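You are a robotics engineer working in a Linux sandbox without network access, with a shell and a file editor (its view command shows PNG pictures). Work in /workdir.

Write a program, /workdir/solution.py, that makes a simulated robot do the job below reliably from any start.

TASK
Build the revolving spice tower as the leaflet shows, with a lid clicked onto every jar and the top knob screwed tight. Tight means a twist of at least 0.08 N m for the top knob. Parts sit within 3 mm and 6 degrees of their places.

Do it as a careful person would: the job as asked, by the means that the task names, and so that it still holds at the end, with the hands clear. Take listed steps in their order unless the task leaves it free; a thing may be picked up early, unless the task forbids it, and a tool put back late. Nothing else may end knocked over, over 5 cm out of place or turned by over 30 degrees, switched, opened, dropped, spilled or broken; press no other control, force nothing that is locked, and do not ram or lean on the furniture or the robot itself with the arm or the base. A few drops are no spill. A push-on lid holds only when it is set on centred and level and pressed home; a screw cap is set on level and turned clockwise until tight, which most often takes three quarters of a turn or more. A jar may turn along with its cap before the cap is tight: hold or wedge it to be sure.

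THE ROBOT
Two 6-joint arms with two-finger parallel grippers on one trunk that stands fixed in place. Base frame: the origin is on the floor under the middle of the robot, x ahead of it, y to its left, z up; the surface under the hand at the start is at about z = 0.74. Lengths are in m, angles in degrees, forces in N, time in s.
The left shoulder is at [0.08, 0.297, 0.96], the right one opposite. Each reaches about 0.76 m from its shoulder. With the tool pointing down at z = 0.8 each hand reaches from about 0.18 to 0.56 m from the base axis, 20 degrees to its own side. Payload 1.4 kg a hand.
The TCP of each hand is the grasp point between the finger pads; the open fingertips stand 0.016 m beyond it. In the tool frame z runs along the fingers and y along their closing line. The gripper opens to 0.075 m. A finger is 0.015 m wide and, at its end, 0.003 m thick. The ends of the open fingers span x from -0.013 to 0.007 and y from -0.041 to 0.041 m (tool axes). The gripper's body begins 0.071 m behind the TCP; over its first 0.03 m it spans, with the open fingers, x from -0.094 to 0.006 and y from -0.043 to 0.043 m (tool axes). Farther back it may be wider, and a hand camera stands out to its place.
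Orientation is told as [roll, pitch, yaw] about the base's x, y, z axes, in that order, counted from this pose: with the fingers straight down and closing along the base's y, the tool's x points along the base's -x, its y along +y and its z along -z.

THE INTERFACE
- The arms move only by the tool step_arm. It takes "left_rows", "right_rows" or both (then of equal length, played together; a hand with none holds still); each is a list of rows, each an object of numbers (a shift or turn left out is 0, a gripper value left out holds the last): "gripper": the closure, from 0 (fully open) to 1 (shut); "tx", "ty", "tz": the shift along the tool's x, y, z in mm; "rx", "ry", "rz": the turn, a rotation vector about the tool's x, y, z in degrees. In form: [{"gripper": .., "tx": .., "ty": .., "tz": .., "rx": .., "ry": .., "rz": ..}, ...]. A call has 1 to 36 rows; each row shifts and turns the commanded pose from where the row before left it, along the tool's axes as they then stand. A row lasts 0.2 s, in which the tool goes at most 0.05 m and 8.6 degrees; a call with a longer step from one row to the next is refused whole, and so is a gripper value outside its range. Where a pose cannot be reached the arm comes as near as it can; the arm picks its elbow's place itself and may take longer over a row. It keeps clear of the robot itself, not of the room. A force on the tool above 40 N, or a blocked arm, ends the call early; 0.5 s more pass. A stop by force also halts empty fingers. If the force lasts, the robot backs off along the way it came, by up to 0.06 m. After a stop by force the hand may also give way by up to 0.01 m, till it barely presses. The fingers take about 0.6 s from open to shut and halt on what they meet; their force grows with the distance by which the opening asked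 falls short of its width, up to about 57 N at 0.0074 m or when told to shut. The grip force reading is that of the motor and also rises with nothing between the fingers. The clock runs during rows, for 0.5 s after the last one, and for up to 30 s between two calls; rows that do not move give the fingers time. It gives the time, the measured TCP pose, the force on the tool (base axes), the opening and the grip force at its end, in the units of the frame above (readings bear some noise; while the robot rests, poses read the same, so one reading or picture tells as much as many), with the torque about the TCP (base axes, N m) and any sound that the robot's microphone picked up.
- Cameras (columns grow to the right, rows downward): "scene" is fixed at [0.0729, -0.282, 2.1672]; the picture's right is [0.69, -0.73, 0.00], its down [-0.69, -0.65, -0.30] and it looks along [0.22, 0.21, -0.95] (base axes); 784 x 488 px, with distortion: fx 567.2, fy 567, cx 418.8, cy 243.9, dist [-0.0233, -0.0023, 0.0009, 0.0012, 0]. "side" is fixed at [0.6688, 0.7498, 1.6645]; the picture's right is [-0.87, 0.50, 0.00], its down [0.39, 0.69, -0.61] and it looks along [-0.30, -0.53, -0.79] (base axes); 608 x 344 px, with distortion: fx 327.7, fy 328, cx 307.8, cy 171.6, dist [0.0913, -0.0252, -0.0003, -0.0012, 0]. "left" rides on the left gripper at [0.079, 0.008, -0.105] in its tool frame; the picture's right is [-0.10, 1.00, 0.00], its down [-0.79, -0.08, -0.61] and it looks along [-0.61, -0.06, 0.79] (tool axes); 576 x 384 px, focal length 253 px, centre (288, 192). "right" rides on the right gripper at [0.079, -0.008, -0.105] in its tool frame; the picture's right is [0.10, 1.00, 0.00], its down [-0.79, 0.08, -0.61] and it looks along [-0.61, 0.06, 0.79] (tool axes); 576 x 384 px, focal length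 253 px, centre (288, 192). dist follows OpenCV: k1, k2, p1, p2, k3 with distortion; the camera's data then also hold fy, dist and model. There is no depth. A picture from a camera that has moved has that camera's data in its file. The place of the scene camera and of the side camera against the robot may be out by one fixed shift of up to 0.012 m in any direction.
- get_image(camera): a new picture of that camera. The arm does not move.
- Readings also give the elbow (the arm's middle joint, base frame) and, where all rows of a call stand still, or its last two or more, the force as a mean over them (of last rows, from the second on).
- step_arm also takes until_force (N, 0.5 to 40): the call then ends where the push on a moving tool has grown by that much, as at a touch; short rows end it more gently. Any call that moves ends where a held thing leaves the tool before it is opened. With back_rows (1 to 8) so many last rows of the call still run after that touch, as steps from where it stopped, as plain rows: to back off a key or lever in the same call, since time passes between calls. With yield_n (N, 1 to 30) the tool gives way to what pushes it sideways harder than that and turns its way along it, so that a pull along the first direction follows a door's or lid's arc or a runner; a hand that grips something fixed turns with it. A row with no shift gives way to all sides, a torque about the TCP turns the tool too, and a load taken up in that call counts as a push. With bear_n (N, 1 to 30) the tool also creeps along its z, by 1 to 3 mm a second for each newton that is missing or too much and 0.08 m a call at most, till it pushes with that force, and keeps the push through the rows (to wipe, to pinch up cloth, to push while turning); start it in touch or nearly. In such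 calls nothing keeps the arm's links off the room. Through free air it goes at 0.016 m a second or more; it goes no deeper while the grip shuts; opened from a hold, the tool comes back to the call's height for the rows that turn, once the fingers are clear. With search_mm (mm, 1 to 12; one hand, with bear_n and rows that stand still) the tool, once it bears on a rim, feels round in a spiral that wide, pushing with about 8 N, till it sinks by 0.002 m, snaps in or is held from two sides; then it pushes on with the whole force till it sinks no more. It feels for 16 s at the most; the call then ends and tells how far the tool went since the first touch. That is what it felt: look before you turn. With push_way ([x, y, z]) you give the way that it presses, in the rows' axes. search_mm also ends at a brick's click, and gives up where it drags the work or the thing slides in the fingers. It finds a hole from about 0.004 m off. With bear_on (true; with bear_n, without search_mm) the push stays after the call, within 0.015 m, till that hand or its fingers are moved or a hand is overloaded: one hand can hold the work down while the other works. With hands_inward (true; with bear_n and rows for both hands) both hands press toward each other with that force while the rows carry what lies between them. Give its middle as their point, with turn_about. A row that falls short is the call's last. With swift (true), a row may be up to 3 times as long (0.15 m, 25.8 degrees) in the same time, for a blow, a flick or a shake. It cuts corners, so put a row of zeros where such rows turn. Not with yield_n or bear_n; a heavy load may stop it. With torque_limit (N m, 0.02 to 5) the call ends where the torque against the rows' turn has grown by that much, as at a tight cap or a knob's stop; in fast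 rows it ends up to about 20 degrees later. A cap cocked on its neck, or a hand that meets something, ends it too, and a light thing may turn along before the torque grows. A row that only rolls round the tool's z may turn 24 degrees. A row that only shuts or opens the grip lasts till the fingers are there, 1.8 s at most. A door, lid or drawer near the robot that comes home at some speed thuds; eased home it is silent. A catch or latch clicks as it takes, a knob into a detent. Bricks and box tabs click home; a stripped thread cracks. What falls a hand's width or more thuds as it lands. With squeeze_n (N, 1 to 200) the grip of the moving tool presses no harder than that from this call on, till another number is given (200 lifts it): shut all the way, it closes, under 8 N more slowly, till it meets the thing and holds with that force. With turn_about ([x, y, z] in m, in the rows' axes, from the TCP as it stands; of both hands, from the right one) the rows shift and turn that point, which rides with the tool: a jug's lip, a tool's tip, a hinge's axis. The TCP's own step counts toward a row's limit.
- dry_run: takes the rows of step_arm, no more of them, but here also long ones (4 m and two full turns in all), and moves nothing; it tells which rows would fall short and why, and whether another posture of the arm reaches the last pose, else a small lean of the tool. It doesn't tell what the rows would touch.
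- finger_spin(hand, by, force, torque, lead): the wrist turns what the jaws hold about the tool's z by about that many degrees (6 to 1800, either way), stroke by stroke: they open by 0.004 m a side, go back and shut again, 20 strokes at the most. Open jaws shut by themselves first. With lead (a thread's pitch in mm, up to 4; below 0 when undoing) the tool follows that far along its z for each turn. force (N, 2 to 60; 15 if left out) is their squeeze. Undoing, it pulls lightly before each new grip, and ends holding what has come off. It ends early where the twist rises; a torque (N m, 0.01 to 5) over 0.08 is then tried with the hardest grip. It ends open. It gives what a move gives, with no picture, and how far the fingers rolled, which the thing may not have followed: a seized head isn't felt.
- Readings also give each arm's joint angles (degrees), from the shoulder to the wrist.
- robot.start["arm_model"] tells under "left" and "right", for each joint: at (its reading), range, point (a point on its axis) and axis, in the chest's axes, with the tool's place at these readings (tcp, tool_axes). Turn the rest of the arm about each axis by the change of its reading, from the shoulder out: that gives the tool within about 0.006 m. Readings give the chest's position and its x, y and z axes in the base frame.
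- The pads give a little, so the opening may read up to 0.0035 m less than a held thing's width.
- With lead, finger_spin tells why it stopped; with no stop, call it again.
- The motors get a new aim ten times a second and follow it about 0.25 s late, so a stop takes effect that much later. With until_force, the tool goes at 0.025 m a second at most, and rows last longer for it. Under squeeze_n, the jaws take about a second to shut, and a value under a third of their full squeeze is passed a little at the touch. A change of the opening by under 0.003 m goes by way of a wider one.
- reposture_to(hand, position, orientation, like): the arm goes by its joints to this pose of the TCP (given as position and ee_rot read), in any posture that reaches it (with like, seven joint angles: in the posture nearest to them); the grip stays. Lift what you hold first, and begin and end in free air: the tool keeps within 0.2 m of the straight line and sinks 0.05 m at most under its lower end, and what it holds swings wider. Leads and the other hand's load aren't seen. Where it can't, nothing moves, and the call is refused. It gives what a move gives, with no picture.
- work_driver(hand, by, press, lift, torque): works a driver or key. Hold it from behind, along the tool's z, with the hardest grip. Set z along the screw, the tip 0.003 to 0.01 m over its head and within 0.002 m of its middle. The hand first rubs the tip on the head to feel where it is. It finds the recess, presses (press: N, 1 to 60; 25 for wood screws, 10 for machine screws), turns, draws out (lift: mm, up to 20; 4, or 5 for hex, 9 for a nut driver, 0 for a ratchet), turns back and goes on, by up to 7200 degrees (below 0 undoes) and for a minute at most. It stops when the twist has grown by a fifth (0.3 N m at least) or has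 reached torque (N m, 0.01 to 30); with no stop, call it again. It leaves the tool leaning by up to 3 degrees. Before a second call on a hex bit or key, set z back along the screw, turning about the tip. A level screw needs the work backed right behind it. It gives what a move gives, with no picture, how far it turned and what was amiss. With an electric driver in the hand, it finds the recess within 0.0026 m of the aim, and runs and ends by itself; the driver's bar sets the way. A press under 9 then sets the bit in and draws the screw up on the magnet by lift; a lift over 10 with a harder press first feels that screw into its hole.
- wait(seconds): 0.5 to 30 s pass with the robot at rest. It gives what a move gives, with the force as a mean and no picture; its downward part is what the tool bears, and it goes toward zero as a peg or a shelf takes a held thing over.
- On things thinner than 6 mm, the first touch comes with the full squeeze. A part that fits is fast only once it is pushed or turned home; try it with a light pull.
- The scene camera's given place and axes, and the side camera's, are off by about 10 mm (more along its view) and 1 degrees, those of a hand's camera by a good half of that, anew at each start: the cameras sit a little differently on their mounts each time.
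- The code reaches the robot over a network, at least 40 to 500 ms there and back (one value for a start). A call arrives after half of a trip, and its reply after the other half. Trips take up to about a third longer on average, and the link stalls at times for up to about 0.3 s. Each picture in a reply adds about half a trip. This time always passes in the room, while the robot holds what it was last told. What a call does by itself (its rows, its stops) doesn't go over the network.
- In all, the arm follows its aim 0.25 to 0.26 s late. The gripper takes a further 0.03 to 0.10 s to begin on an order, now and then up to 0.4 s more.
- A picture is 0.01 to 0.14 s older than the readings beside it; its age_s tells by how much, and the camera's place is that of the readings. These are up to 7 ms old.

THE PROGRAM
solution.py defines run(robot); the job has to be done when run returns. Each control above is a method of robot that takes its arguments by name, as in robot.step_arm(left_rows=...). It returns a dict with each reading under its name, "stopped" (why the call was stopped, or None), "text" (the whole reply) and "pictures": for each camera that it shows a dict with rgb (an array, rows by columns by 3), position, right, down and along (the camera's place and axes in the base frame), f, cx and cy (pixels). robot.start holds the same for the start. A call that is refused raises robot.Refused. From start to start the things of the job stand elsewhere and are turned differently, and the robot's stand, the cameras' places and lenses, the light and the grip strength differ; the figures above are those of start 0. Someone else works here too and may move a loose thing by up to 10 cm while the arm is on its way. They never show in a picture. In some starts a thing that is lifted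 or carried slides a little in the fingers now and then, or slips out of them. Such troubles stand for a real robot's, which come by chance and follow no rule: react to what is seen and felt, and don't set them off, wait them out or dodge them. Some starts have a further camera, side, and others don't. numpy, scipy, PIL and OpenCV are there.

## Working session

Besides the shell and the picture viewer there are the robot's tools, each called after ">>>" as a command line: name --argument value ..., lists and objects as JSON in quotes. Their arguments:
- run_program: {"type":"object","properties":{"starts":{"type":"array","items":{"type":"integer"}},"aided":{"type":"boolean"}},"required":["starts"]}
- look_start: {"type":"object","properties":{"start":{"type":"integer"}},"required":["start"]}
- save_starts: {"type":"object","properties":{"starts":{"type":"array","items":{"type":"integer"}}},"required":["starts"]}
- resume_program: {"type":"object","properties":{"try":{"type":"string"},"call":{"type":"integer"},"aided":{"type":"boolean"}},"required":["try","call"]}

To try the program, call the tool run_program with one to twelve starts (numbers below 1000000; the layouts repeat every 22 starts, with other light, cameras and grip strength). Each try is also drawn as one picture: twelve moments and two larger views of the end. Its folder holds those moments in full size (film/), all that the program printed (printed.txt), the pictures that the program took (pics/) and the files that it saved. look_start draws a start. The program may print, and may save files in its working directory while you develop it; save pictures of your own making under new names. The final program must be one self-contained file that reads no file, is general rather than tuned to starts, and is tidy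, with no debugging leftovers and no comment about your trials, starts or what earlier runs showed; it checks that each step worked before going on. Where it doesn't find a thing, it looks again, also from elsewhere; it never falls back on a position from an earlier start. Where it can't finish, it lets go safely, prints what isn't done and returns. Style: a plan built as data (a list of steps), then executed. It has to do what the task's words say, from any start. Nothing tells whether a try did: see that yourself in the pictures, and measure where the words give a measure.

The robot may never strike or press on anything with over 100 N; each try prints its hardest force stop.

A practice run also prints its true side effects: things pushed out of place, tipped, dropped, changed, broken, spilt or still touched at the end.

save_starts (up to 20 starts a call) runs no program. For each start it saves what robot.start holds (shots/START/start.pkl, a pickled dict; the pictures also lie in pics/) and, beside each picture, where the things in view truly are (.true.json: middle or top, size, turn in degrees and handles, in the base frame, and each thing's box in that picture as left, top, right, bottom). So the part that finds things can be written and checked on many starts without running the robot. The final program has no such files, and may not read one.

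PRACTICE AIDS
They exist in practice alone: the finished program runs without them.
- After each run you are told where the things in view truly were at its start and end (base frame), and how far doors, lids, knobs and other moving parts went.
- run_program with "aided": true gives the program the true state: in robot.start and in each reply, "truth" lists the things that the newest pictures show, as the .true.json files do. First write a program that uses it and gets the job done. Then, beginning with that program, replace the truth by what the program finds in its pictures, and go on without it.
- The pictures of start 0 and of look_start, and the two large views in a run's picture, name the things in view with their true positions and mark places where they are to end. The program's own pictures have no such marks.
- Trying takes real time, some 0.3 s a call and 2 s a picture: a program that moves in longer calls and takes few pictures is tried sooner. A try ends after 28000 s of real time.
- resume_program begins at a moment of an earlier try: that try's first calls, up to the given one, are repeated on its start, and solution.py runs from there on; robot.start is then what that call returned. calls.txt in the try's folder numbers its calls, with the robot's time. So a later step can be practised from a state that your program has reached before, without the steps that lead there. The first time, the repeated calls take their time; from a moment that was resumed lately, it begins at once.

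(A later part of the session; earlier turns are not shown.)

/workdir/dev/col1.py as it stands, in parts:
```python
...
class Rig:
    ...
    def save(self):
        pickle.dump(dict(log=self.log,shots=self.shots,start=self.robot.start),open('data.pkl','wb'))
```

```bash
cd /workdir; cat src/job.py
```

```text
# ---------------------------------------------------------------- fitting parts together

HOOK_TILT, HOOK_AHEAD = math.radians(12), 0.006
FIRST_TURN = math.radians(25)
TIGHT, MOMENT_DOUBT = 0.08, 0.12


class Fitting:
    """A held part above its seat. Places are told from the seat: ahead of the hand, to its left, and up."""

    def __init__(self, tower, arm, way):
        self.tower, self.bench, self.arm, self.part = tower, tower.bench, arm, arm.held
        self.seat, stop = berth(tower, arm, self.part, way, present_grasp(arm), False)
        self.reach, self.clear = stop.reach(), way[-1][0][2]
        if self.reach is None:
            put_aside(self.bench, arm)
            raise Trouble(f"the {self.part.shape.name} cannot be built in as it is held")
        self.frame = inverse(tower.foot.T) @ self.reach.place
        if self.part.shape in (SPACER, SMALL_CAROUSEL) and not tower.confirmed:
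            # Above the rod, the hand's camera will show little of the tower.
            DEBUG("overhead")
            tower.confirmed = tower.see(self.bench.look_down(), enough=0.55)
        self.bench.go(arm, arm.joints(self.reach.above))
        self.bench.link.sounds.clear()
        self.look()

    def look(self):
        view = self.bench.see_held(self.arm)
        slide = difference(present_grasp(self.arm)[0].T, self.reach.grasp.T)
        if np.linalg.norm(slide * (1, 1, 1, 0.06, 0.06, 0.06)) > 0.006:
            raise Trouble(f"the {self.part.shape.name} has slid in the fingers")
        self.tower.confirm(view)
        SNAP(view, [self.tower.foot, *self.tower.riders, self.part], "above " + self.part.shape.name)

    def tool(self, ahead=0.0, up=0.0, tilt=0.0, spin=0.0):
        change = pose(rot_z(spin) @ rot_y(-tilt), (ahead, 0, up))
        return self.tower.foot.T @ self.frame @ change @ present_grasp(self.arm)[0].T

    @property
    def axes(self):
        return (self.tower.foot.T @ self.frame)[:3, :3]

    @property
    def point(self):
        return apply(self.arm.T, self.arm.hold[:3, 3])

    @property
    def place(self):
        return apply(inverse(self.tower.foot.T @ self.frame), self.point)

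    def withdraw(self):
        self.arm.bear()
        self.arm.feel(self.arm.T, shifted(self.arm.T, UP * max(self.clear - self.place[2], 0)), 0.005)

    def attempts(self, *offsets):
        """How far ahead to aim at each attempt; between two of them the part is lifted and looked at."""
        for count, offset in enumerate(offsets):
            if count:
                self.withdraw()
                self.look()
            yield offset * MM
        raise Trouble(f"the {self.part.shape.name} does not go into its place")

    def hook(self, offset, depth, tilt):
        """Dips the tilted part's low edge behind the rim, draws it back till it catches and so centres, and
        rights it. Tells how far it has then sunk below the rim.
        """
        arm, ahead = self.arm, HOOK_AHEAD + offset
        arm.glide(self.tool(ahead, depth + 0.022, tilt))
        slope = arm.rates(self.point)[2] @ arm.swinging(self.point, self.axes[:, 0])
        arm.descend(self.tool(ahead, depth + 0.001 + slope * HOOK_AHEAD, tilt), (0.004, 0.0025), arm.hold[:3, 3])
        log = [round(slope, 2), ((self.place - UP * depth) * 1e3).round(1)]
        for _ in range(2):
            arm.bear(arm.swinging(self.point, self.axes @ ((offset - 0.008, 0, 0) - self.place)), 5)
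            log.append(((self.place - UP * depth) * 1e3).round(1))
            if self.place[0] < offset + 0.001:
                break
        if abs(self.place[0] - offset + 0.001) > 0.0052:
            DEBUG("hook", *log, "no catch")
            return 0
        righted = self.tool(self.place[0] / 2, depth - 0.006)
        arm.follow(arm.line(arm.T, righted, 0.002), arm.swinging(self.point, -0.005 * self.axes[:, 0]))
        DEBUG("hook", *log, "->", ((self.place - UP * depth) * 1e3).round(1))
        return (depth - self.place[2]) * (np.linalg.norm(self.place[:2]) < 0.007)

    def finish(self, felt):
        """Lets go, and looks that the part has stayed in its place."""
        arm, part = self.arm, self.part
        part.fast = part.shape in JARS and self.bench.link.clicked
        try:
            let_go(self.reach)
        finally:
            self.tower.add(part, self.seat)
        view = self.bench.look(arm)
        if self.reach.above[2, 3] > arm.T[2, 3] + 0.02:
            arm.glide(self.reach.above, 0.012)
        self.tower.see(view)
        self.tower.check(part, view, felt or part.fast)


def insert(fitting):
    """Stands a jar in its pocket."""
    arm = fitting.arm
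    for offset in fitting.attempts(0, 0, -2, 2, 0):
        if fitting.hook(offset, POCKET_DEPTH, HOOK_TILT) > 0.0005:
            arm.feel(arm.T, shifted(arm.T, -UP * min(fitting.place[2] + 0.001, 0.009)), 0.0012, 0.0007)
            DEBUG("down", (fitting.place * 1e3).round(1))
            if fitting.place[2] < 0.0055:
                return


def set_on(fitting):
    """Sets a lid on its jar and presses it down."""
    for offset in fitting.attempts(-0.5, -2.5, 1.5, -4.5):
        if fitting.hook(offset, LID_DEPTH, -HOOK_TILT) > 0.0025 or fitting.bench.link.clicked:
            fitting.arm.press(fitting.point, (5, 10))
            return


def press_home(tower, lid):
    """Presses with the fingertips on the middle of a lid that has not clicked yet."""
    bench = tower.bench
    reach = touch(bench, lid, [Stop(arm, bench.space(lid), pose(None, lid.top), touches(), straight_up(lid.shape),
                                    0.6 * (arm is not bench.out)) for arm in bench.arms.values()])
    reach.arm.press(lid.top, (4, 10, 15, 20))
    lid.fast = bench.link.clicked
    reach.arm.glide(reach.above)
    if not lid.fast:
        reach.arm.fingers(FULL_GAP)
        tower.check(lid, bench.look(reach.arm), False)
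        raise Trouble(f"the {lid.shape.name} has not clicked")


def thread(fitting):
    """Slips a part over the rod and slides it down to its seat."""
    arm, seat = fitting.arm, fitting.seat[2, 3]
    top, step = ROD_TOP - seat, ROD_SHOULDER - seat
    for offset in fitting.attempts(-1.5, -2, 0, -4, 2.5, -6.5):
        arm.descend(fitting.tool(offset, top + 0.004), (0.002, 0.003), arm.hold[:3, 3])
        arm.feel(fitting.tool(offset, top + 0.004), fitting.tool(offset, step + 0.002), 0.003)
        log = [((fitting.place - UP * step) * 1e3).round(1)]
        for sway in (0.001, 0.0013, 0.0016, 0.002):
            ahead, left, up = fitting.place
            if not step - 0.009 < up < top - 0.002 or math.hypot(ahead - offset, left) > 0.0045:
                break
            arm.feel(fitting.tool(offset, up), fitting.tool(offset, up - 0.01), 0.0008, sway)
            log.append(((fitting.place - UP * step) * 1e3).round(1))
        DEBUG("stud", *log)
        ahead, left, up = fitting.place
        if up < step - 0.006 and math.hypot(ahead - offset, left) < 0.0045:
            break
    arm.fingers(0, 5)
    with contextlib.suppress(Trouble):
        for _ in range(10):
            arm.feel(fitting.tool(ahead / 2, up), fitting.tool(ahead / 2, max(up - 0.04, -0.002)), 0.004, 0.0008)
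            before, up = up, fitting.place[2]
            if not 0.003 < up < before - 0.001:
                break
    DEBUG("slid", _, (fitting.place * 1e3).round(1))


def start_thread(fitting):
    """Sets the knob on the stud and gives it a first turn, till a light pull tells that the thread has caught."""
    arm, top = fitting.arm, ROD_TOP - ROD_SHOULDER
    for offset in fitting.attempts(2, 4, 0, 6, -2):
        arm.descend(fitting.tool(offset, top + 0.003), (0.0015, 0.003), arm.hold[:3, 3])
        for sink, sway in ((0.005, 0.001), (0.004, 0.0015), (0.004, 0.002)):
            up = fitting.place[2]
            arm.feel(fitting.tool(offset, up), fitting.tool(offset, up - sink), 0.0004, sway)
        arm.bear()
        ahead, _, up = fitting.place
        arm.follow(arm.line(fitting.tool(ahead, up), fitting.tool(ahead, up, spin=-FIRST_TURN), 0.005), down=2)
        for force in (0, 2, 3):
            arm.bear(arm.pushing(fitting.point, UP * force), 3)
        DEBUG("knob", offset * 1e3, round(up * 1e3, 1), (fitting.place * 1e3).round(1))
        if fitting.place[2] < min(top + 0.002, up + 0.004):
            return


def knob_stroke(tower, knob):
    """The reach for as long a clockwise stroke on the knob as an arm can make."""
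    place, options = shifted(knob.T, UP * 0.002), [grasp for grasp in grasps(KNOB) if grasp.cost < 1]
    bench, stops = tower.bench, []
    space = bench.space(knob, tower.foot)
    for arm, half in itertools.product(bench.arms.values(), np.radians([30, 45, 60])):
        turns = [pose(rot_z(angle)) for angle in np.linspace(half, -half, 5)]
        way = [(0, T) for T in turns] + [(UP * 0.04, turns[-1])]
        stops.append(Stop(arm, space, place, options, way, 0.6 * (arm is not bench.out) - 4 * half))
    if (reach := easiest(stops)) is None:
        raise Trouble("no arm can turn the top knob")
    return reach


def tighten(tower, knob):
    """Turns the knob down stroke by stroke, with a grip so light that it slips before the foot turns along.

    Each stroke begins with a short twist in a firm grip, which tells whether the knob is tight by now.
    """
    bench, reach = tower.bench, knob_stroke(tower, knob)
    arm, expected = reach.arm, knob.place
    bench.go(arm, arm.joints(reach.above))
    arm.fingers(reach.gap)
    tower.confirm(bench.look(arm))
    first, *_, last, above = (shifted(T, knob.place - expected) for T in reach.poses)
    sweep = difference(first, last)[5]
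    path = [arm.joints(turned(first, knob.place, -UP * angle)) for angle in np.linspace(0, sweep, round(sweep / 0.09))]

    def twist():
        """The least that the knob can have resisted a short twist with; where in doubt, a firmer grip tries again."""
        arm.follow(path[:2], down=3)
        if 0 < arm.moment[2] - MOMENT_DOUBT < 1.8 * TIGHT:
            DEBUG("twist?", arm.moment[2])
            arm.fingers(0, 27)
            arm.follow([(path[1] + path[2]) / 2], down=3)
        DEBUG("twist", arm.moment[2])
        return arm.moment[2] - MOMENT_DOUBT

    arm.glide(last)
    for _ in range(round(8 * math.tau / sweep)):
        arm.follow(path[::-1])
        arm.fingers(0, 18)
        gripped = abs(arm.gap - reach.grasp.width) < 0.003
        knob.fast = gripped and twist() > TIGHT
        if gripped and not knob.fast:
            arm.fingers(0, 4)
            arm.follow(path[2:], down=1.5)
        arm.bear()
        arm.fingers(reach.gap)
        if knob.fast or not gripped:
            break
    arm.glide(shifted(arm.T, (above - last)[:3, 3]))
    TRUTH(bench, "foot")
    if not knob.fast:
        tower.check(knob, bench.look(arm), gripped)
        raise Trouble("the top knob is not tight")


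def over_rod(shape):
    return [(0, np.eye(4)), (UP * (ROD_TOP + 0.022 - ROD_SEATS[shape]), np.eye(4))]


def over_rim(depth, tilt):
    tilted = rot_y(-tilt)
    return [(0, np.eye(4)), (UP * depth, pose(tilted, (HOOK_AHEAD, 0, 0))), (UP * (depth + 0.035), pose(tilted))]


# ---------------------------------------------------------------- the job

# A step builds in every part of one shape: fit brings a held part along its way to its seat, fasten makes it
# fast, and first is done before a part is fetched.
Step = collections.namedtuple("Step", "text shape way fit fasten first", defaults=[None, None])

PLAN = [
    Step("slide the large carousel onto the rod", LARGE_CAROUSEL, over_rod(LARGE_CAROUSEL), thread),
    Step("stand the large jars in it", LARGE_JAR, over_rim(POCKET_DEPTH, HOOK_TILT), insert),
    Step("click the red lids on", LARGE_LID, over_rim(LID_DEPTH, -HOOK_TILT), set_on, press_home),
    Step("slide the spacer tube onto the rod", SPACER, over_rod(SPACER), thread, first=gather_lids),
    Step("slide the small carousel onto the rod", SMALL_CAROUSEL, over_rod(SMALL_CAROUSEL), thread),
    Step("stand the small jars in it", SMALL_JAR, over_rim(POCKET_DEPTH, HOOK_TILT), insert),
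    Step("click the yellow lids on", SMALL_LID, over_rim(LID_DEPTH, -HOOK_TILT), set_on, press_home),
    Step("screw the top knob tight", KNOB, [(0, pose(rot_z(-FIRST_TURN))), *over_rod(KNOB)], start_thread, tighten),
]
PATIENCE = 8


def done(tower, step):
    return sum(part.fast or not step.fasten for part in tower.built(step.shape)) == step.shape.count


def advance(tower, step):
    """Builds in one more part of a step, or makes one fast."""
    bench = tower.bench
    if not bench.parts:
        return bench.survey()
    if not tower.built(FOOT):
        return tower.found()
    if tower.lost:
        return tower.locate()
    SAVE(bench, "p%02d" % len(tower.built()) + "_" * os.path.exists("p%02d.pkl" % len(tower.built())))
    for part in tower.built(step.shape):
        if step.fasten and not part.fast:
            return step.fasten(tower, part)
    if step.first and not bench.holder:
        step.first(bench)
    fitting = Fitting(tower, bench.holder or fetch(tower, step.shape, step.way), step.way)
    try:
        step.fit(fitting)
    except Trouble:
        if fitting.arm.holds and not bench.link.clicked:
            fitting.withdraw()
            raise
        DEBUG("TROUBLE in fit", traceback.format_exc().splitlines()[-1])
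        return fitting.finish(False)
    return fitting.finish(True)


def recover(bench, afresh):
    """Gives up a part that has left the fingers and, to begin afresh, puts down one that has not."""
    arm = bench.holder
    if arm and arm.empty:
        arm.held.T = arm.T @ arm.hold
        lose(bench, arm)
    elif arm and afresh:
        put_aside(bench, arm)


def execute(tower, step):
    """Works at a step till it is done, or till too many attempts have failed."""
    failures, in_a_row = 0, 0
    while not done(tower, step):
        try:
            recover(tower.bench, tower.lost or in_a_row % 3 == 2)
            advance(tower, step)
            in_a_row = 0
        except (Trouble, ValueError) as trouble:
            DEBUG("TROUBLE", trouble, [f.name for f in traceback.extract_tb(trouble.__traceback__)][2:])
            failures, in_a_row = failures + 1, in_a_row + 1
            if in_a_row > PATIENCE or failures > 2 * PATIENCE:
                raise


def stand_down(bench):
    """Puts down whatever is held and takes the hands clear of the work."""
    for _ in range(3):
        with contextlib.suppress(Trouble, ValueError):
            recover(bench, True)
            bench.park()
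            return


def run(robot):
    bench = Bench(robot)
    tower = Tower(bench)
    RESUME(bench)
    try:
        for step in PLAN:
            execute(tower, step)
    except Exception as error:
        DEBUG(traceback.format_exc())
        print(f"Stopped: {error}.")
    stand_down(bench)
    left = [step.text for step in PLAN if not done(tower, step)]
    print("Not done: " + "; ".join(left) + "." if left else "The spice tower is built.")
```

```bash
cd /workdir; cat src/handling.py src/tower.py
```

```text
# ---------------------------------------------------------------- taking parts up and putting them down

WEIGHTS = {LARGE_CAROUSEL: 0.7, SMALL_CAROUSEL: 0.6, LARGE_JAR: 0.4, SMALL_JAR: 0.3}
FAR = 0.715


def pick(bench, part, reach):
    """Takes a part up, after a look that it is still there."""
    arm, expected = reach.arm, part.T
    bench.go(arm, arm.joints(reach.above))
    arm.fingers(reach.gap)
    bench.see_loose(arm, part)
    T = part.T @ inverse(expected) @ reach.T
    arm.descend(T, (0.003, 0.002))
    if LEAN(T) > 56: SNAP(bench.look(arm), [part], 'far')
    arm.hold = inverse(arm.T) @ part.T
    arm.hold[1, 3] = (inverse(T) @ part.T)[1, 3]
    arm.fingers(0)
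    arm.held, arm.width = part, reach.grasp.width
    DEBUG("grip", arm.gap * 1e3, arm.width * 1e3)
    if not arm.holds:
        SNAP(bench.look(arm), [part], 'missed')
        arm.mishaps.append(T)
        arm.fingers(reach.gap)
        arm.glide(reach.above)
        lose(bench, arm)
        raise Trouble(f"the fingers missed the {part.shape.name}")
    arm.lag.carry(WEIGHTS.get(part.shape, 0.1))
    arm.glide(reach.above)
    bench.see_held(arm)


def lose(bench, arm):
    bench.forget(arm.held)
    arm.held = None
    arm.lag.carry(0)


def let_go(reach):
    """Opens the fingers without a jerk and draws them off upward."""
    arm = reach.arm
    arm.held.T, arm.held = arm.T @ arm.hold, None
    arm.lag.carry(0)
    with contextlib.suppress(Trouble):
        arm.bear()
    arm.fingers(reach.gap)
    arm.glide(shifted(arm.T, np.minimum((reach.above - reach.T)[:3, 3], 0.058)), 0.01)


def present_grasp(arm):
    return [Grasp(headed(inverse(arm.hold)), arm.width)]


def put_down(bench, reach):
    """Rests the held part on the bench."""
    arm, part = reach.arm, reach.arm.held
    bench.go(arm, arm.joints(reach.above))
    bench.see_held(arm)
    T = reach.place @ present_grasp(arm)[0].T
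    arm.descend(shifted(T, UP * 0.004), (0.005, 0.004))
    arm.feel(arm.T, shifted(T, -UP * 0.0015), 0.002)
    let_go(reach)
    shift = (part.middle - Part(part.shape, reach.place).middle) * (1, 1, 0)
    spin = upright(inverse(reach.place) @ part.T)[:3, :3]
    part.T = shifted(reach.place @ pose(spin), shift)
    bench.see_loose(arm, part)


def resting_poses(bench, part, lying):
    """Poses in which a part may wait on the bench: standing, upside down if it is so now and, if asked, on its side."""
    spots, shape = bench.free_spots(part, 14), part.shape
    poses = [pose(None, spot) for spot in spots]
    if part.upside_down:
        poses += [T @ shape.flip for T in poses]
    if lying:
        turns = [rot_z(angle) @ rot_y(math.pi / 2) for angle in np.radians(np.arange(0, 360, 30))]
        poses += [pose(R, spot + UP * shape.radius - R[:, 2] * shape.height / 2) for spot in spots[:8] for R in turns]
    return poses


def put_aside(bench, arm):
    """Rests the held part wherever that is easiest."""
    part = arm.held
    for lying in (False, True):
        if reach := easiest([Stop(arm, bench.space(part), place, present_grasp(arm), straight_up(part.shape))
                             for place in resting_poses(bench, part, lying)]):
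            return put_down(bench, reach)
    raise Trouble(f"there is no place to put the {part.shape.name} down")


def berth(tower, arm, part, way, options, may_turn):
    """The seat on the tower that is next for a part, as the carousel will stand by then, and the stop there."""
    seat, turn = tower.nearest_seat(part.shape, arm)
    foot = tower.foot.T @ pose(rot_z(turn * may_turn))
    space = Space(tower.bench.site, [other for other in tower.bench.loose() if other is not part]
                  + [Part(other.shape, foot @ other.seat) for other in tower.built()])
    flat = np.array([[grasp.T[2, 2] > -0.58] for grasp in options])
    extra = 0 if part.shape in ROD_SEATS else 3 * SPIN_ANGLES ** 2 + 1.0 * bool(turn * may_turn) + 4 * flat
    return seat, Stop(arm, space, foot @ seat, options, way, extra)


def plan_carries(bench, part, T, goal, with_rests):
    space, up, options = bench.space(part), straight_up(part.shape), grasps(part.shape)
    by_pocket = np.array([abs(grasp.T[0, 3]) > 0.03 for grasp in options])
    off_pocket = np.where(np.outer(by_pocket, np.abs(np.sin(2 * SPIN_ANGLES)) > 0.01), np.inf, 0)
    overhang = np.array([[apply(grasp.T, PAD)[2] - part.shape.height / 2] for grasp in options]) * math.hypot(*T[:2, 2])
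    places = resting_poses(bench, part, part.axis[2] < 0.7) if with_rests else []
    stops = [[Stop(arm, space, T, options, up, off_pocket + (overhang / 0.012) ** 2),
              *(Stop(arm, space, place, options, up, 1.0 - place[2, 2]) for place in places),
              goal(arm, part, options)] for arm in bench.arms.values()]
    return cheapest_carries(list(zip(*stops)))


def lay_ready(bench, shape, goal):
    """Moves a part of this shape about till one carry brings it to a goal; gives it, and the reach that takes it.

    goal makes the last stop for an arm, a part and its grasps.
    """
    for _ in range(10):
        if (bench.traces and bench.missing()) or not bench.loose(shape):
            bench.search()
        if not bench.loose(shape):
            raise Trouble(f"a {shape.name} is not to be seen")
        for part in bench.loose(shape):
            bench.site.settle(part)
        for with_rests in (False, True):
            plans = [(*plan, part, T) for part in bench.loose(shape) for T in part.readings()
                     if (plan := plan_carries(bench, part, T, goal, with_rests))]
            if plans and min(plan[0] for plan in plans) < 7.5:
                break
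        if not plans:
            draw_near(bench, bench.loose(shape)[0])
            continue
        cost, carries, part, part.T = min(plans, key=lambda plan: plan[0] + 0.5 * (plan[1][0][0].arm is not bench.out))
        DEBUG("plan", shape.name, part.place, part.axis, cost, [(a.arm.hand, LEAN(a.grasp.T), LEAN(a.T), LEAN(b.T)) for a, b in carries])
        take, put = carries[0]
        if len(carries) == 1:
            return part, take
        pick(bench, part, take)
        put_down(bench, put)
    raise Trouble(f"no {shape.name} can be brought into a hand")


def fetch(tower, shape, way):
    """Gets a part into a hand that can build it in, and turns its seat toward that hand."""
    def goal(arm, part, options):
        return berth(tower, arm, part, way, options, True)[1]

    for _ in range(6):
        part, take = lay_ready(tower.bench, shape, goal)
        if not (turn := tower.nearest_seat(shape, take.arm)[1]):
            pick(tower.bench, part, take)
            return take.arm
        tower.revolve(turn)
    raise Trouble("the carousel does not turn")


def touch(bench, part, stops):
    """Brings the shut fingers down at the easiest of these stops on a part."""
    if (reach := easiest(stops)) is None:
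        raise Trouble(f"the {part.shape.name} is out of reach")
    DEBUG("touch", part.shape.name, reach.arm.hand, np.degrees(reach.arm.joints(reach.T)).round(), (apply(reach.T, (0, 0, .016)) - part.top) @ rot_z(bearing(reach.arm.hand, part.place)) * 1e3, math.degrees(math.acos(-reach.T[2, 2])), (reach.poses[1] - reach.T)[:3, 3] * 1e3)
    bench.go(reach.arm, reach.arm.joints(reach.above))
    reach.arm.fingers(0)
    reach.arm.descend(shifted(reach.T, UP * 0.002), (0.003, 0.003))
    return reach


def shoves(bench, arm, part):
    """The stops for strokes that bring a part before an arm's shoulder and nearer, without running into anything."""
    options = hooks(part.shape, apply(arm.hold, part_balls(arm.held.shape)[:, :3]) if arm.held else FINGERTIPS)
    space, mat, radius, still = bench.space(part, arm.held), bench.site.mat, part.shape.radius, np.eye(4)
    slant, free, stops = np.array([[hook.cost] for hook in options]), True, []

    def remoteness(places):
        return np.linalg.norm((places - shoulder(arm.hand)) * (1, 1.5, 0), axis=-1)

    for length in (0.01, 0.02, 0.035, 0.05, 0.065):
        stroke = pose(None, (-length, 0, 0))
        ends = part.middle + (SPINS @ stroke)[:, :3, 3]
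        free &= np.array([space.room(np.array([[*end, radius]])) > 0 for end in ends])
        free &= (mat.depth(ends) < 0.002 - radius) | (mat.depth(part.middle) > -0.8 * radius)
        gain = (remoteness(part.middle) - remoteness(ends)) * free
        way = [(0, still), (0, stroke), (UP * 0.03, stroke), (UP * 0.03, still)]
        stops.append(Stop(arm, space, pose(None, part.top), options, way,
                          slant + np.where(gain > 0.002, -3 * np.log(gain.clip(MM)), np.inf)))
    return stops


def take_rake(bench, arm):
    """Takes the spacer tube by its end, in line with the fingers, to reach farther with it."""
    def goal(taker, tube, options):
        unfit = [[taker is not arm or grasp.T[2, 2] > -0.97 or grasp.T[2, 3] < 0.055] for grasp in options]
        aloft = pose(None, shoulder(taker.hand) + (0.33, 0, -0.07))
        return Stop(taker, Space(bench.site, []), aloft, options, straight_up(tube.shape), np.where(unfit, np.inf, 0))

    pick(bench, *lay_ready(bench, SPACER, goal))


def draw_near(bench, part):
    """Shoves a part that lies too far off toward the robot, and looks where it has got to."""
    arm = bench.arms["left" if part.place[1] > 0 else "right"]
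    if part.shape in JARS and bench.loose(SPACER) and not easiest(shoves(bench, arm, part)):
        take_rake(bench, arm)
    start, end, clear, _ = touch(bench, part, shoves(bench, arm, part)).poses
    arm.mishaps.append(start)
    bench.forget(part)
    TRUTH(bench, "lid", near=part.place)
    arm.follow([arm.joints(start)] * 3, down=2)
    SNAP(bench.look(arm), [part], "drag")
    arm.follow(arm.line(start, end, 0.003), down=2)
    SNAP(bench.look(arm), [part], "drag")
    arm.bear()
    arm.glide(clear)
    TRUTH(bench, "lid", near=part.place)
    if arm.held:
        put_aside(bench, arm)
    bench.search()


def gather_lids(bench):
    """Draws far yellow lids near while the spacer tube is still free to rake them with."""
    shoulders = [apply(arm.calibration.seat(*arm.calibration.values), shoulder(hand))[:2]
                 for hand, arm in bench.arms.items()]
    for _ in range(4):
        far = [lid for lid in bench.loose(SMALL_LID) if np.linalg.norm(lid.place[:2] - shoulders, axis=1).min() > FAR]
        if far:
            draw_near(bench, far[0])

# ---------------------------------------------------------------- the tower

POCKET_FLOOR, POCKET_DEPTH, LID_DEPTH = 0.004, 0.011, 0.0075
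ROD_SHOULDER, ROD_TOP = 0.168, 0.178
ROD_SEATS = {LARGE_CAROUSEL: 0.018, SPACER: 0.048, SMALL_CAROUSEL: 0.103, KNOB: ROD_SHOULDER}
JARS = {LARGE_LID: LARGE_JAR, SMALL_LID: SMALL_JAR}


class Tower:
    """What is built so far, taken as one body that turns with its top carousel."""

    def __init__(self, bench):
        self.bench, self.lost, self.confirmed = bench, False, False

    def built(self, *shapes):
        return [part for part in self.bench.parts if part.seat is not None and (not shapes or part.shape in shapes)]

    @property
    def foot(self):
        return self.built(FOOT)[0]

    @property
    def tier(self):
        return max(self.built(FOOT, LARGE_CAROUSEL, SMALL_CAROUSEL), key=lambda part: part.seat[2, 3])

    @property
    def riders(self):
        """The jars and lids of the top carousel."""
        floor = self.tier.seat[2, 3]
        return [part for part in self.built(*JARS, *JARS.values()) if part.seat[2, 3] > floor]

    def found(self):
        """Takes the foot, where it stands, for the tower's first part."""
        if self.bench.missing():
            self.bench.search()
        if not self.bench.loose(FOOT):
            raise Trouble("the foot is not to be seen")
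        self.bench.loose(FOOT)[0].seat = np.eye(4)

    def stand(self, T):
        for part in self.built():
            part.T = T @ part.seat

    def add(self, part, seat):
        """Books a part as built in; a carousel keeps the turn that it has."""
        spin = upright(inverse(self.foot.T) @ part.T)[:3, :3] if len(part.shape.pockets) else seat[:3, :3]
        part.seat = pose(spin, seat[:3, 3])
        self.stand(self.foot.T)
        self.confirmed = False

    def free_seats(self, shape):
        """The poses on the foot where such a part is still wanted; off the rod, x points to the rod."""
        if shape in ROD_SEATS:
            return [pose(None, UP * ROD_SEATS[shape])]
        if shape in JARS:
            seats = [shifted(jar.seat, UP * (jar.shape.height - LID_DEPTH)) for jar in self.built(JARS[shape])]
        else:
            seats = [self.tier.seat @ pose(rot_z(math.atan2(-y, -x)), (x, y, POCKET_FLOOR))
                     for x, y in self.tier.shape.pockets[:, :2]]
        taken = [part.seat for part in self.built(shape)]
        return [seat for seat in seats if all(np.abs(seat - other)[:3, 3].max() > 0.01 for other in taken)]

    def angle(self, place, arm):
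        """The angle about the rod from where an arm's shoulder is to a place."""
        x, y, _ = place - self.foot.place
        return wrapped(math.atan2(-y, -x) - bearing(arm.hand, self.foot.place))

    def nearest_seat(self, shape, arm):
        """The free seat that faces an arm most, and the turn of the carousel that it still needs, if any."""
        turn, seat = min(((-self.angle(apply(self.foot.T, seat[:3, 3]), arm), seat) for seat in self.free_seats(shape)),
                         key=lambda option: abs(option[0]))
        return seat, turn if self.riders and shape not in ROD_SEATS and abs(turn) > math.radians(20) else 0.0

    def likeness(self, view, parts, shifts=np.zeros((1, 3))):
        weights = [math.sqrt(len(open_edges(view, part, self.bench.parts)[0])) + 1e-6 for part in parts]
        return np.average([match(part, [view], self.bench.parts, shifts) for part in parts], 0, weights)

    def see(self, view, span=0.009, swing=12, enough=FAINT):
        """Corrects the tower's place and turn by a view, if that shows it well enough, and tells whether it does.

        It is sought within span metres and swing degrees; the bare rod tells only how far aside it stands.
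        """
        DUMP(self.bench, "tower", view)
        foot, before, others = self.foot, self.foot.T, self.bench.parts
        borne = [part for part in (self.tier, *self.riders) if part is not foot]
        broad = sum((np.hypot(*(apply(part.seat, open_edges(view, part, others)[0])[:, :2].T)) > 0.02).sum()
                    for part in (foot, *borne)) > 60
        turning = broad and bool(borne)
        axes = rot_z(math.atan2(*(foot.place - view.eye)[1::-1]))
        shifts = np.unique(level_shifts(span, max(0.0015, span / 40)) * (broad, 1, 1), axis=0) @ axes.T
        level = pose(upright(foot.T)[:3, :3], (*self.tier.place[:2], self.bench.site.ground(foot.place)))
        guesses = []
        for turn in np.radians(np.arange(-swing, swing + 1, 4) if turning else [0]):
            self.stand(level @ pose(rot_z(turn)))
            scores = self.likeness(view, [foot, *borne], shifts) - 0.03 * np.linalg.norm(shifts, axis=1) / span
            guesses.append((scores.max() - 0.05 * abs(turn), shifted(foot.T, shifts[scores.argmax()])))
        self.stand(max(guesses, key=lambda guess: guess[0])[1])
        play = 0.003 if broad else FIRM
        slack = (play, 0.003, 0.001, play, play, 0.1 if turning else FIRM)
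        fit_pose(foot, [view], others, slack, (5, 4, 3, 2.5), pose(axes, self.tier.place), borne)
        self.stand(foot.T)
        score = self.likeness(view, [foot, *borne])[0]
        DEBUG("tower" if broad else "rod", score, (difference(foot.T, before).reshape(2, 3) @ axes * [[1e3], [57.3]]).ravel().round(1)[[0, 1, 2, 5]])
        if score < .45: SNAP(view, [foot, *borne], "tower")
        if score < enough:
            self.stand(before)
        return score >= enough

    def confirm(self, view):
        """Takes the tower for lost unless this view shows it, or it has lately been seen from overhead."""
        self.lost = not self.see(view) and not self.confirmed
        if self.lost:
            raise Trouble("the tower did not show where it was")

    def locate(self):
        """Finds the tower again from overhead, with the arms out of the way."""
        self.bench.park()
        view = self.bench.look_down()
        self.see(view, 0.12, 0)
        self.see(view, swing=44)
        self.lost, self.confirmed = False, True

    def check(self, part, view, felt):
        """Gives a part up unless it shows in its seat, or was felt there and turns up nowhere else.

        Where the view leaves a doubt, the tower and the bench about it are looked at from other sides.
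        """
        bench = self.bench
        shifts = grid([-1, 0, 1], [-1, 0, 1], range(-2, 10 if part.shape is KNOB else 5)) * MM
        score = match(part, [view], bench.parts, shifts).max()
        DEBUG("placed", part.shape.name, score, felt)
        SNAP(view, [part], "placed " + part.shape.name)
        if score > (FAINT if felt else PLAIN):
            return
        bench.traces.append(part.place)
        views = [other for other in bench.search(part.shape) if other.camera in SIDE]
        shown = any(match(part, [other], bench.parts, shifts).max() > PLAIN for other in views)
        DEBUG("shown", shown)
        if bench.lack(part.shape) < 0 or not (felt or shown):
            bench.forget(part)
            raise Trouble(f"the {part.shape.name} has not stayed in its place")

    def sweep(self, arm, turn, extra):
        """The stop for shut fingertips that lead the top carousel round by its plate, between two pockets."""
        tier, back = self.tier, pose(None, (-0.025, 0, 0.04))
        tips = [Grasp(shifted(tip.T, (0.011 - tier.shape.radius, 0, POCKET_FLOOR)))
                for tip in touches() if abs(tip.T[2, 1]) < 0.01 and tip.T[0, 2] > 0.45]
        turns = [pose(rot_z(angle)) for angle in np.linspace(0, turn, 3 + int(abs(turn) / 0.1))]
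        way = [(0, T) for T in (back, *turns, turns[-1] @ back)]
        between = np.abs(np.cos(2 * SPIN_ANGLES)) < 0.01
        return Stop(arm, self.bench.space(tier, *self.riders), tier.T, tips, way, np.where(between, extra, np.inf))

    def revolve(self, turn):
        """Turns the top carousel by this angle, or by as much of it as one sweep can."""
        bench = self.bench
        swings = {float(np.clip(turn, -limit, limit)) for limit in np.radians([110, 60, 35])}
        reach = easiest([self.sweep(arm, swing, 0.6 * (arm is not bench.out) - 2 * abs(swing))
                         for arm in bench.arms.values() for swing in swings])
        if reach is None:
            raise Trouble("no arm can turn the carousel")
        arm, (above, *poses, clear) = reach.arm, reach.poses
        DEBUG("revolve", arm.hand, math.degrees(turn), math.degrees(difference(poses[-1], poses[0])[5]), LEAN(above))
        bench.go(arm, arm.joints(above))
        arm.fingers(FULL_GAP)
        before = self.foot.T
        self.confirm(bench.look(arm))
        arm.fingers(0)
        poses = [shifted(T, self.foot.place - before[:3, 3]) for T in poses]
        arm.glide(poses[0], 0.005)
        arm.follow([arm.joints(T) for T in (poses[0], *poses)], down=2)
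        DEBUG("swept", (difference(arm.T, poses[-1])[:3] @ level_axes(arm.T) * 1e3).round(1))
        arm.bear()
        self.stand(poses[-1] @ inverse(poses[0]) @ self.foot.T)
        arm.glide(clear)
        arm.fingers(FULL_GAP)
        self.see(bench.look(arm), swing=32)
```

```bash
cd /workdir; python3 -c "
from PIL import Image
import glob
fs=['runs/032_start223/pics/%s_right.png'%n for n in (690,696,762,766,768,782,794,808,811)]
W=Image.new('RGB',(576*3,384*3))
for i,f in enumerate(fs): W.paste(Image.open(f),(576*(i%3),384*(i//3)))
W.save('/tmp/m.png')
"
```

```text
(no output)
```

View /tmp/m.png

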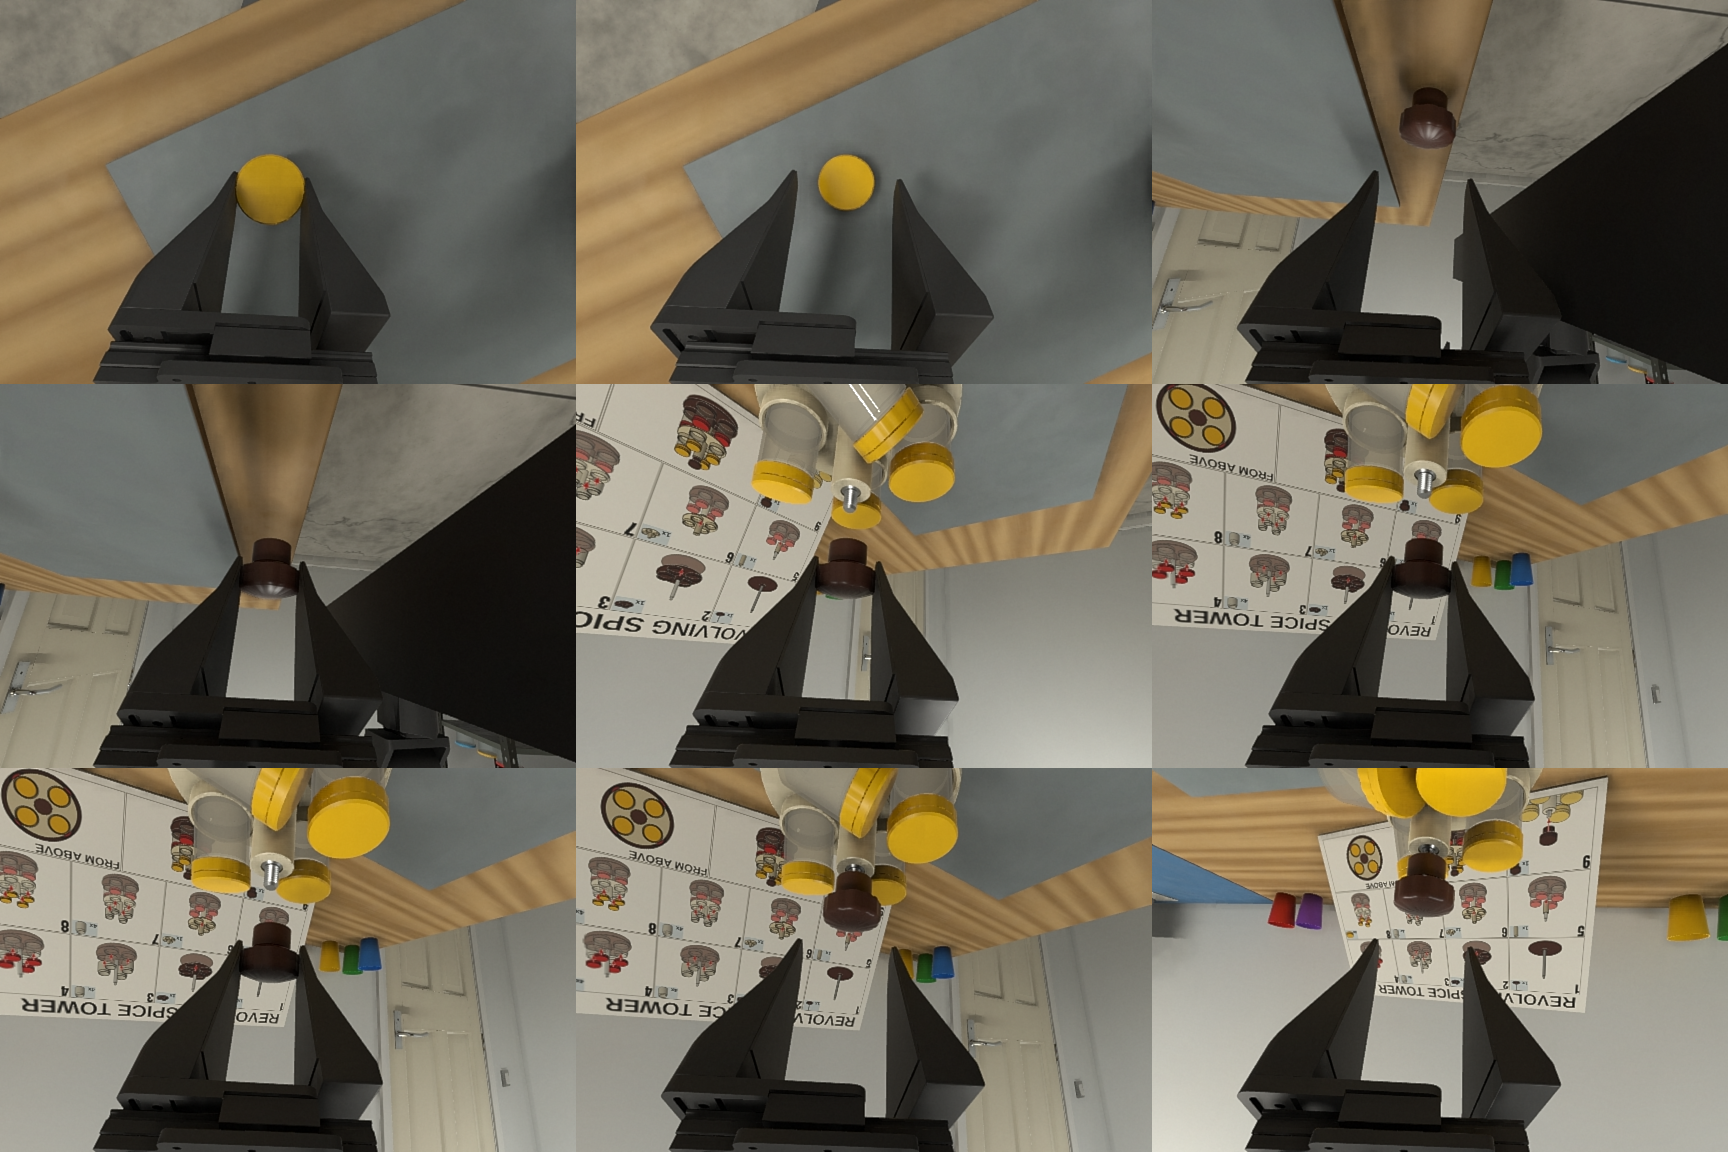

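```bash
cd /workdir; python3 -c "
from PIL import Image
import glob
fs=['runs/032_start223/pics/%s_left.png'%n for n in (708,710,712,719,726,733,740,742,755)]
W=Image.new('RGB',(576*3,384*3))
for i,f in enumerate(fs): W.paste(Image.open(f),(576*(i%3),384*(i//3)))
W.save('/tmp/m.png')
"; sed -n '610,700p' runs/032_start223/calls.txt | awk '{printf "%s:%s:%s ", $1,$2,substr($4,1,4)} END{print ""}'; cat runs/032_start223/pics/755_left.json
```

```text
610:1461.8:step 611:1462.1:get_ 612:1464.1:step 613:1465.1:repo 614:1474.5:step 615:1480.2:step 616:1481.2:repo 617:1485.7:step 618:1486.9:step 619:1487.2:get_ 620:1489.6:step 621:1491.1:step 622:1493.1:step 623:1494.3:step 624:1496.3:step 625:1496.6:get_ 626:1501.4:step 627:1501.7:get_ 628:1504.3:step 629:1506.6:step 630:1508.9:step 631:1511.2:step 632:1512.4:step 633:1518.3:step 634:1518.7:get_ 635:1521.2:step 636:1522.8:step 637:1524.0:step 638:1525.2:step 639:1527.0:step 640:1527.3:get_ 641:1532.1:step 642:1533.1:repo 643:1541.4:step 644:1545.8:step 645:1547.0:step 646:1547.3:get_ 647:1549.8:step 648:1551.2:step 649:1553.3:step 650:1555.0:step 651:1557.1:step 652:1557.6:get_ 653:1562.6:step 654:1562.9:get_ 655:1568.1:step 656:1568.3:get_ 657:1570.9:step 658:1572.3:step 659:1573.5:step 660:1574.7:step 661:1576.5:step 662:1576.8:get_ 663:1585.1:step 664:1588.6:step 665:1589.6:repo 666:1589.9:get_ 667:1597.9:step 668:1599.2:step 669:1599.5:get_ 670:1601.6:step 671:1604.6:step 672:1607.8:step 673:1609.0:step 674:1611.3:step 675:1612.8:step 676:1613.1:get_ 677:1620.1:step 678:1621.3:step 679:1621.6:get_ 680:1624.0:step 681:1625.3:step 682:1627.3:step 683:1627.6:get_ 684:1632.4:step 685:1632.7:get_ 686:1635.0:step 687:1637.2:step 688:1638.8:step 689:1640.8:step 690:1642.6:step 691:1645.8:step 692:1647.3:step 693:1648.7:step 694:1649.9:step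 695:1651.1:step 696:1652.4:step 697:1654.4:step 698:1654.7:get_ 699:1663.1:step 700:1664.1:repo 
{"position": [0.303, 0.1236, 1.0091], "right": [0.5377, 0.8429, 0.0202], "down": [0.3051, -0.2169, 0.9273], "along": [0.786, -0.4925, -0.3738], "f": 253.4, "cx": 288.0, "cy": 192.0, "age_s": 0.051}
```

View /tmp/m.png

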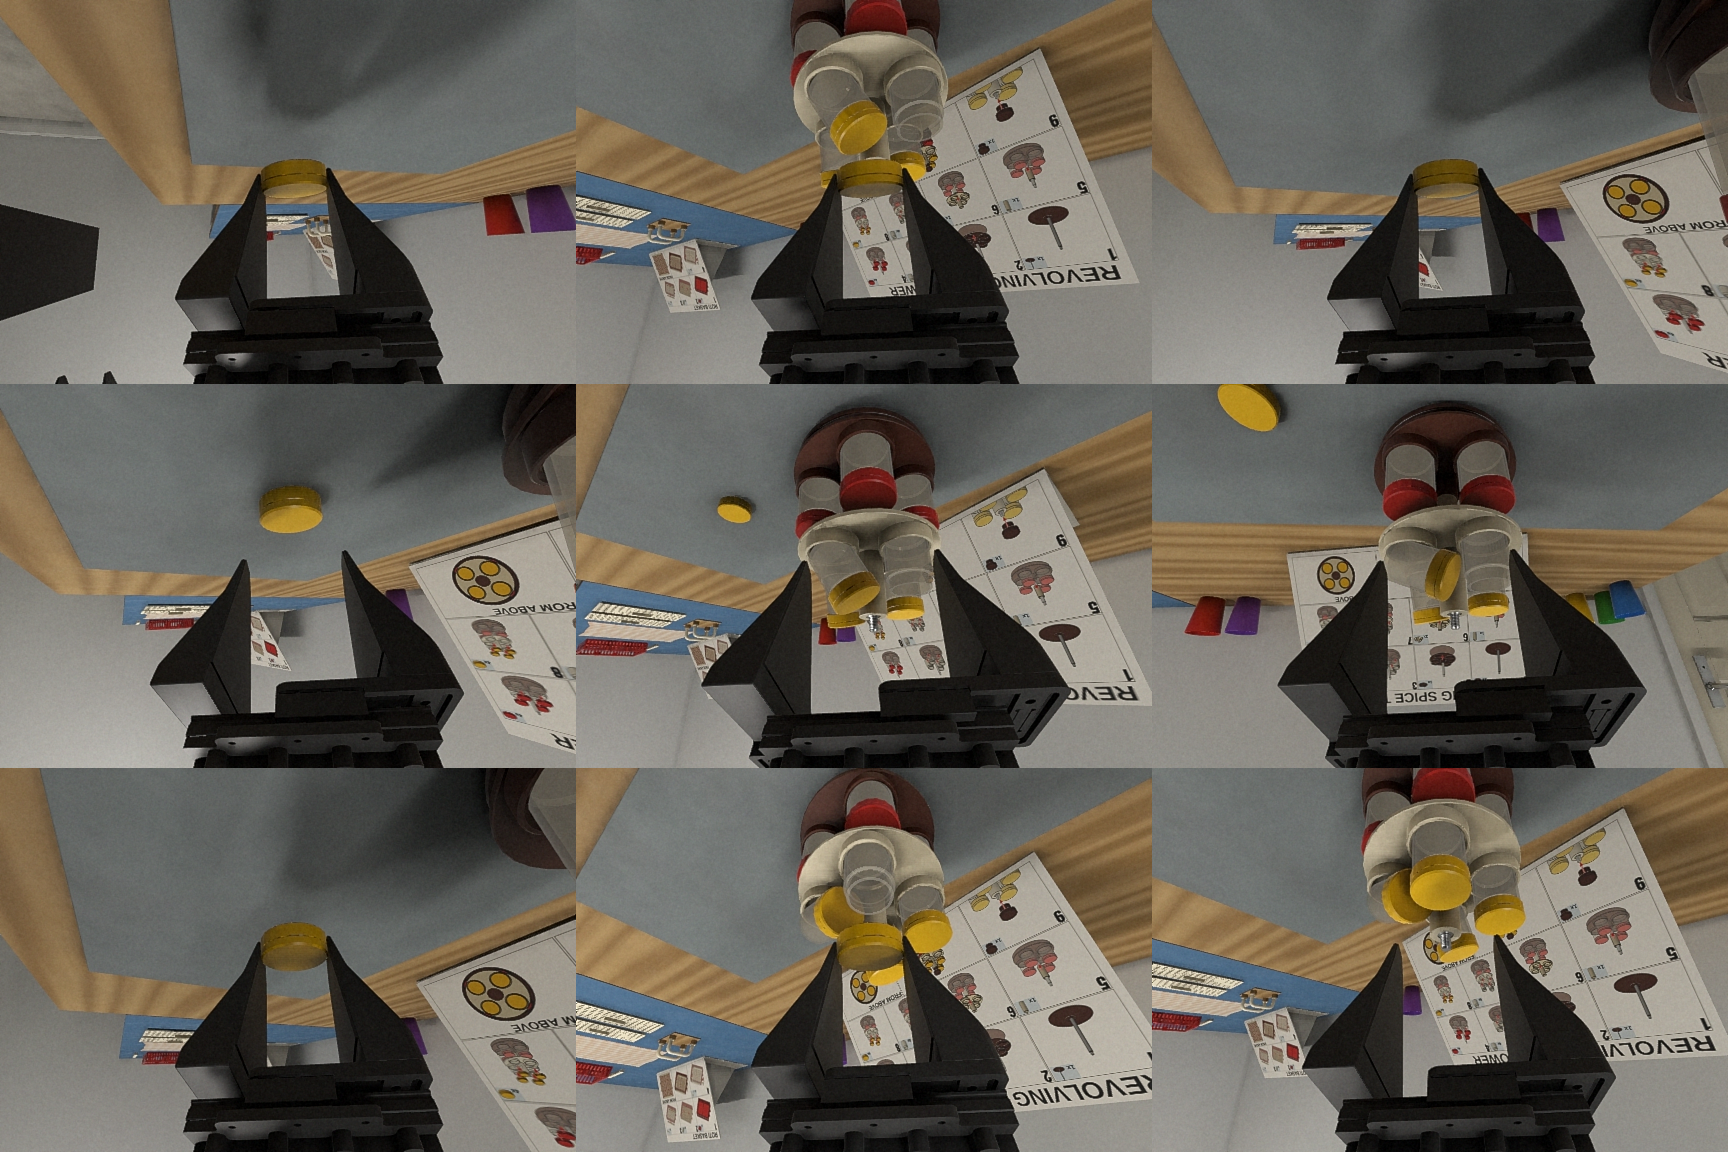

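```bash
cd /workdir; ls runs/032_start223/pics/*.png | tail -62 | head -40 | xargs -n1 basename | tr '\n' ' '; python3 -c "
from PIL import Image, ImageDraw
import glob
fs=['runs/032_start223/pics/%s.png'%n for n in ('612_left','618_right','626_right','628_right','639_right','642_right','649_right','653_right','660_right','666_left','674_right','702_left')]
W=Image.new('RGB',(480*4,320*3))
for i,f in enumerate(fs):
    im=Image.open(f).resize((480,320)); ImageDraw.Draw(im).text((4,4),f.split('/')[-1],fill=(255,255,0)); W.paste(im,(480*(i%4),320*(i//4)))
W.save('/tmp/m.png')
"; sed -n '540,612p' runs/032_start223/calls.txt | awk '{printf "%s:%s:%s ", $1,$2,substr($4,1,4)} END{print ""}'
```

```text
453_right.png 461_right.png 470_right.png 476_left.png 480_left.png 482_left.png 491_left.png 494_left.png 502_left.png 507_right.png 511_right.png 513_right.png 522_right.png 528_left.png 535_left.png 540_right.png 544_right.png 546_right.png 556_right.png 559_right.png 565_right.png 567_right.png 578_right.png 585_left.png 589_left.png 591_left.png 602_left.png 605_left.png 612_left.png 618_right.png 626_right.png 628_right.png 639_right.png 642_right.png 649_right.png 653_right.png 660_right.png 666_left.png 674_right.png 681_right.png 540:1296.0:step 541:1297.9:step 542:1301.0:step 543:1302.4:step 544:1303.8:step 545:1304.9:step 546:1306.1:step 547:1307.7:step 548:1309.7:step 549:1310.0:get_ 550:1315.2:step 551:1316.4:step 552:1316.7:get_ 553:1318.7:step 554:1321.7:step 555:1327.2:step 556:1328.3:step 557:1330.6:step 558:1331.9:step 559:1332.3:get_ 560:1341.3:step 561:1342.3:repo 562:1349.3:step 563:1350.3:step 564:1350.6:get_ 565:1353.0:step 566:1354.5:step 567:1356.1:step 568:1357.5:step 569:1359.3:step 570:1361.0:step 571:1363.1:step 572:1363.4:get_ 573:1370.5:step 574:1370.8:get_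 575:1373.2:step 576:1375.4:step 577:1377.2:step 578:1380.2:step 579:1381.6:step 580:1383.2:step 581:1384.4:step 582:1385.6:step 583:1386.8:step 584:1388.8:step 585:1389.2:get_ 586:1394.4:step 587:1395.7:step 588:1396.0:get_ 589:1398.1:step 590:1401.3:step 591:1406.9:step 592:1408.1:step 593:1410.4:step 594:1411.8:step 595:1412.2:get_ 596:1420.7:step 597:1421.7:step 598:1422.0:get_ 599:1424.1:step 600:1427.1:step 601:1431.3:step 602:1432.5:step 603:1434.7:step 604:1436.1:step 605:1436.4:get_ 606:1445.8:step 607:1446.8:repo 608:1455.0:step 609:1460.6:step 610:1461.8:step 611:1462.1:get_ 612:1464.1:step 
```

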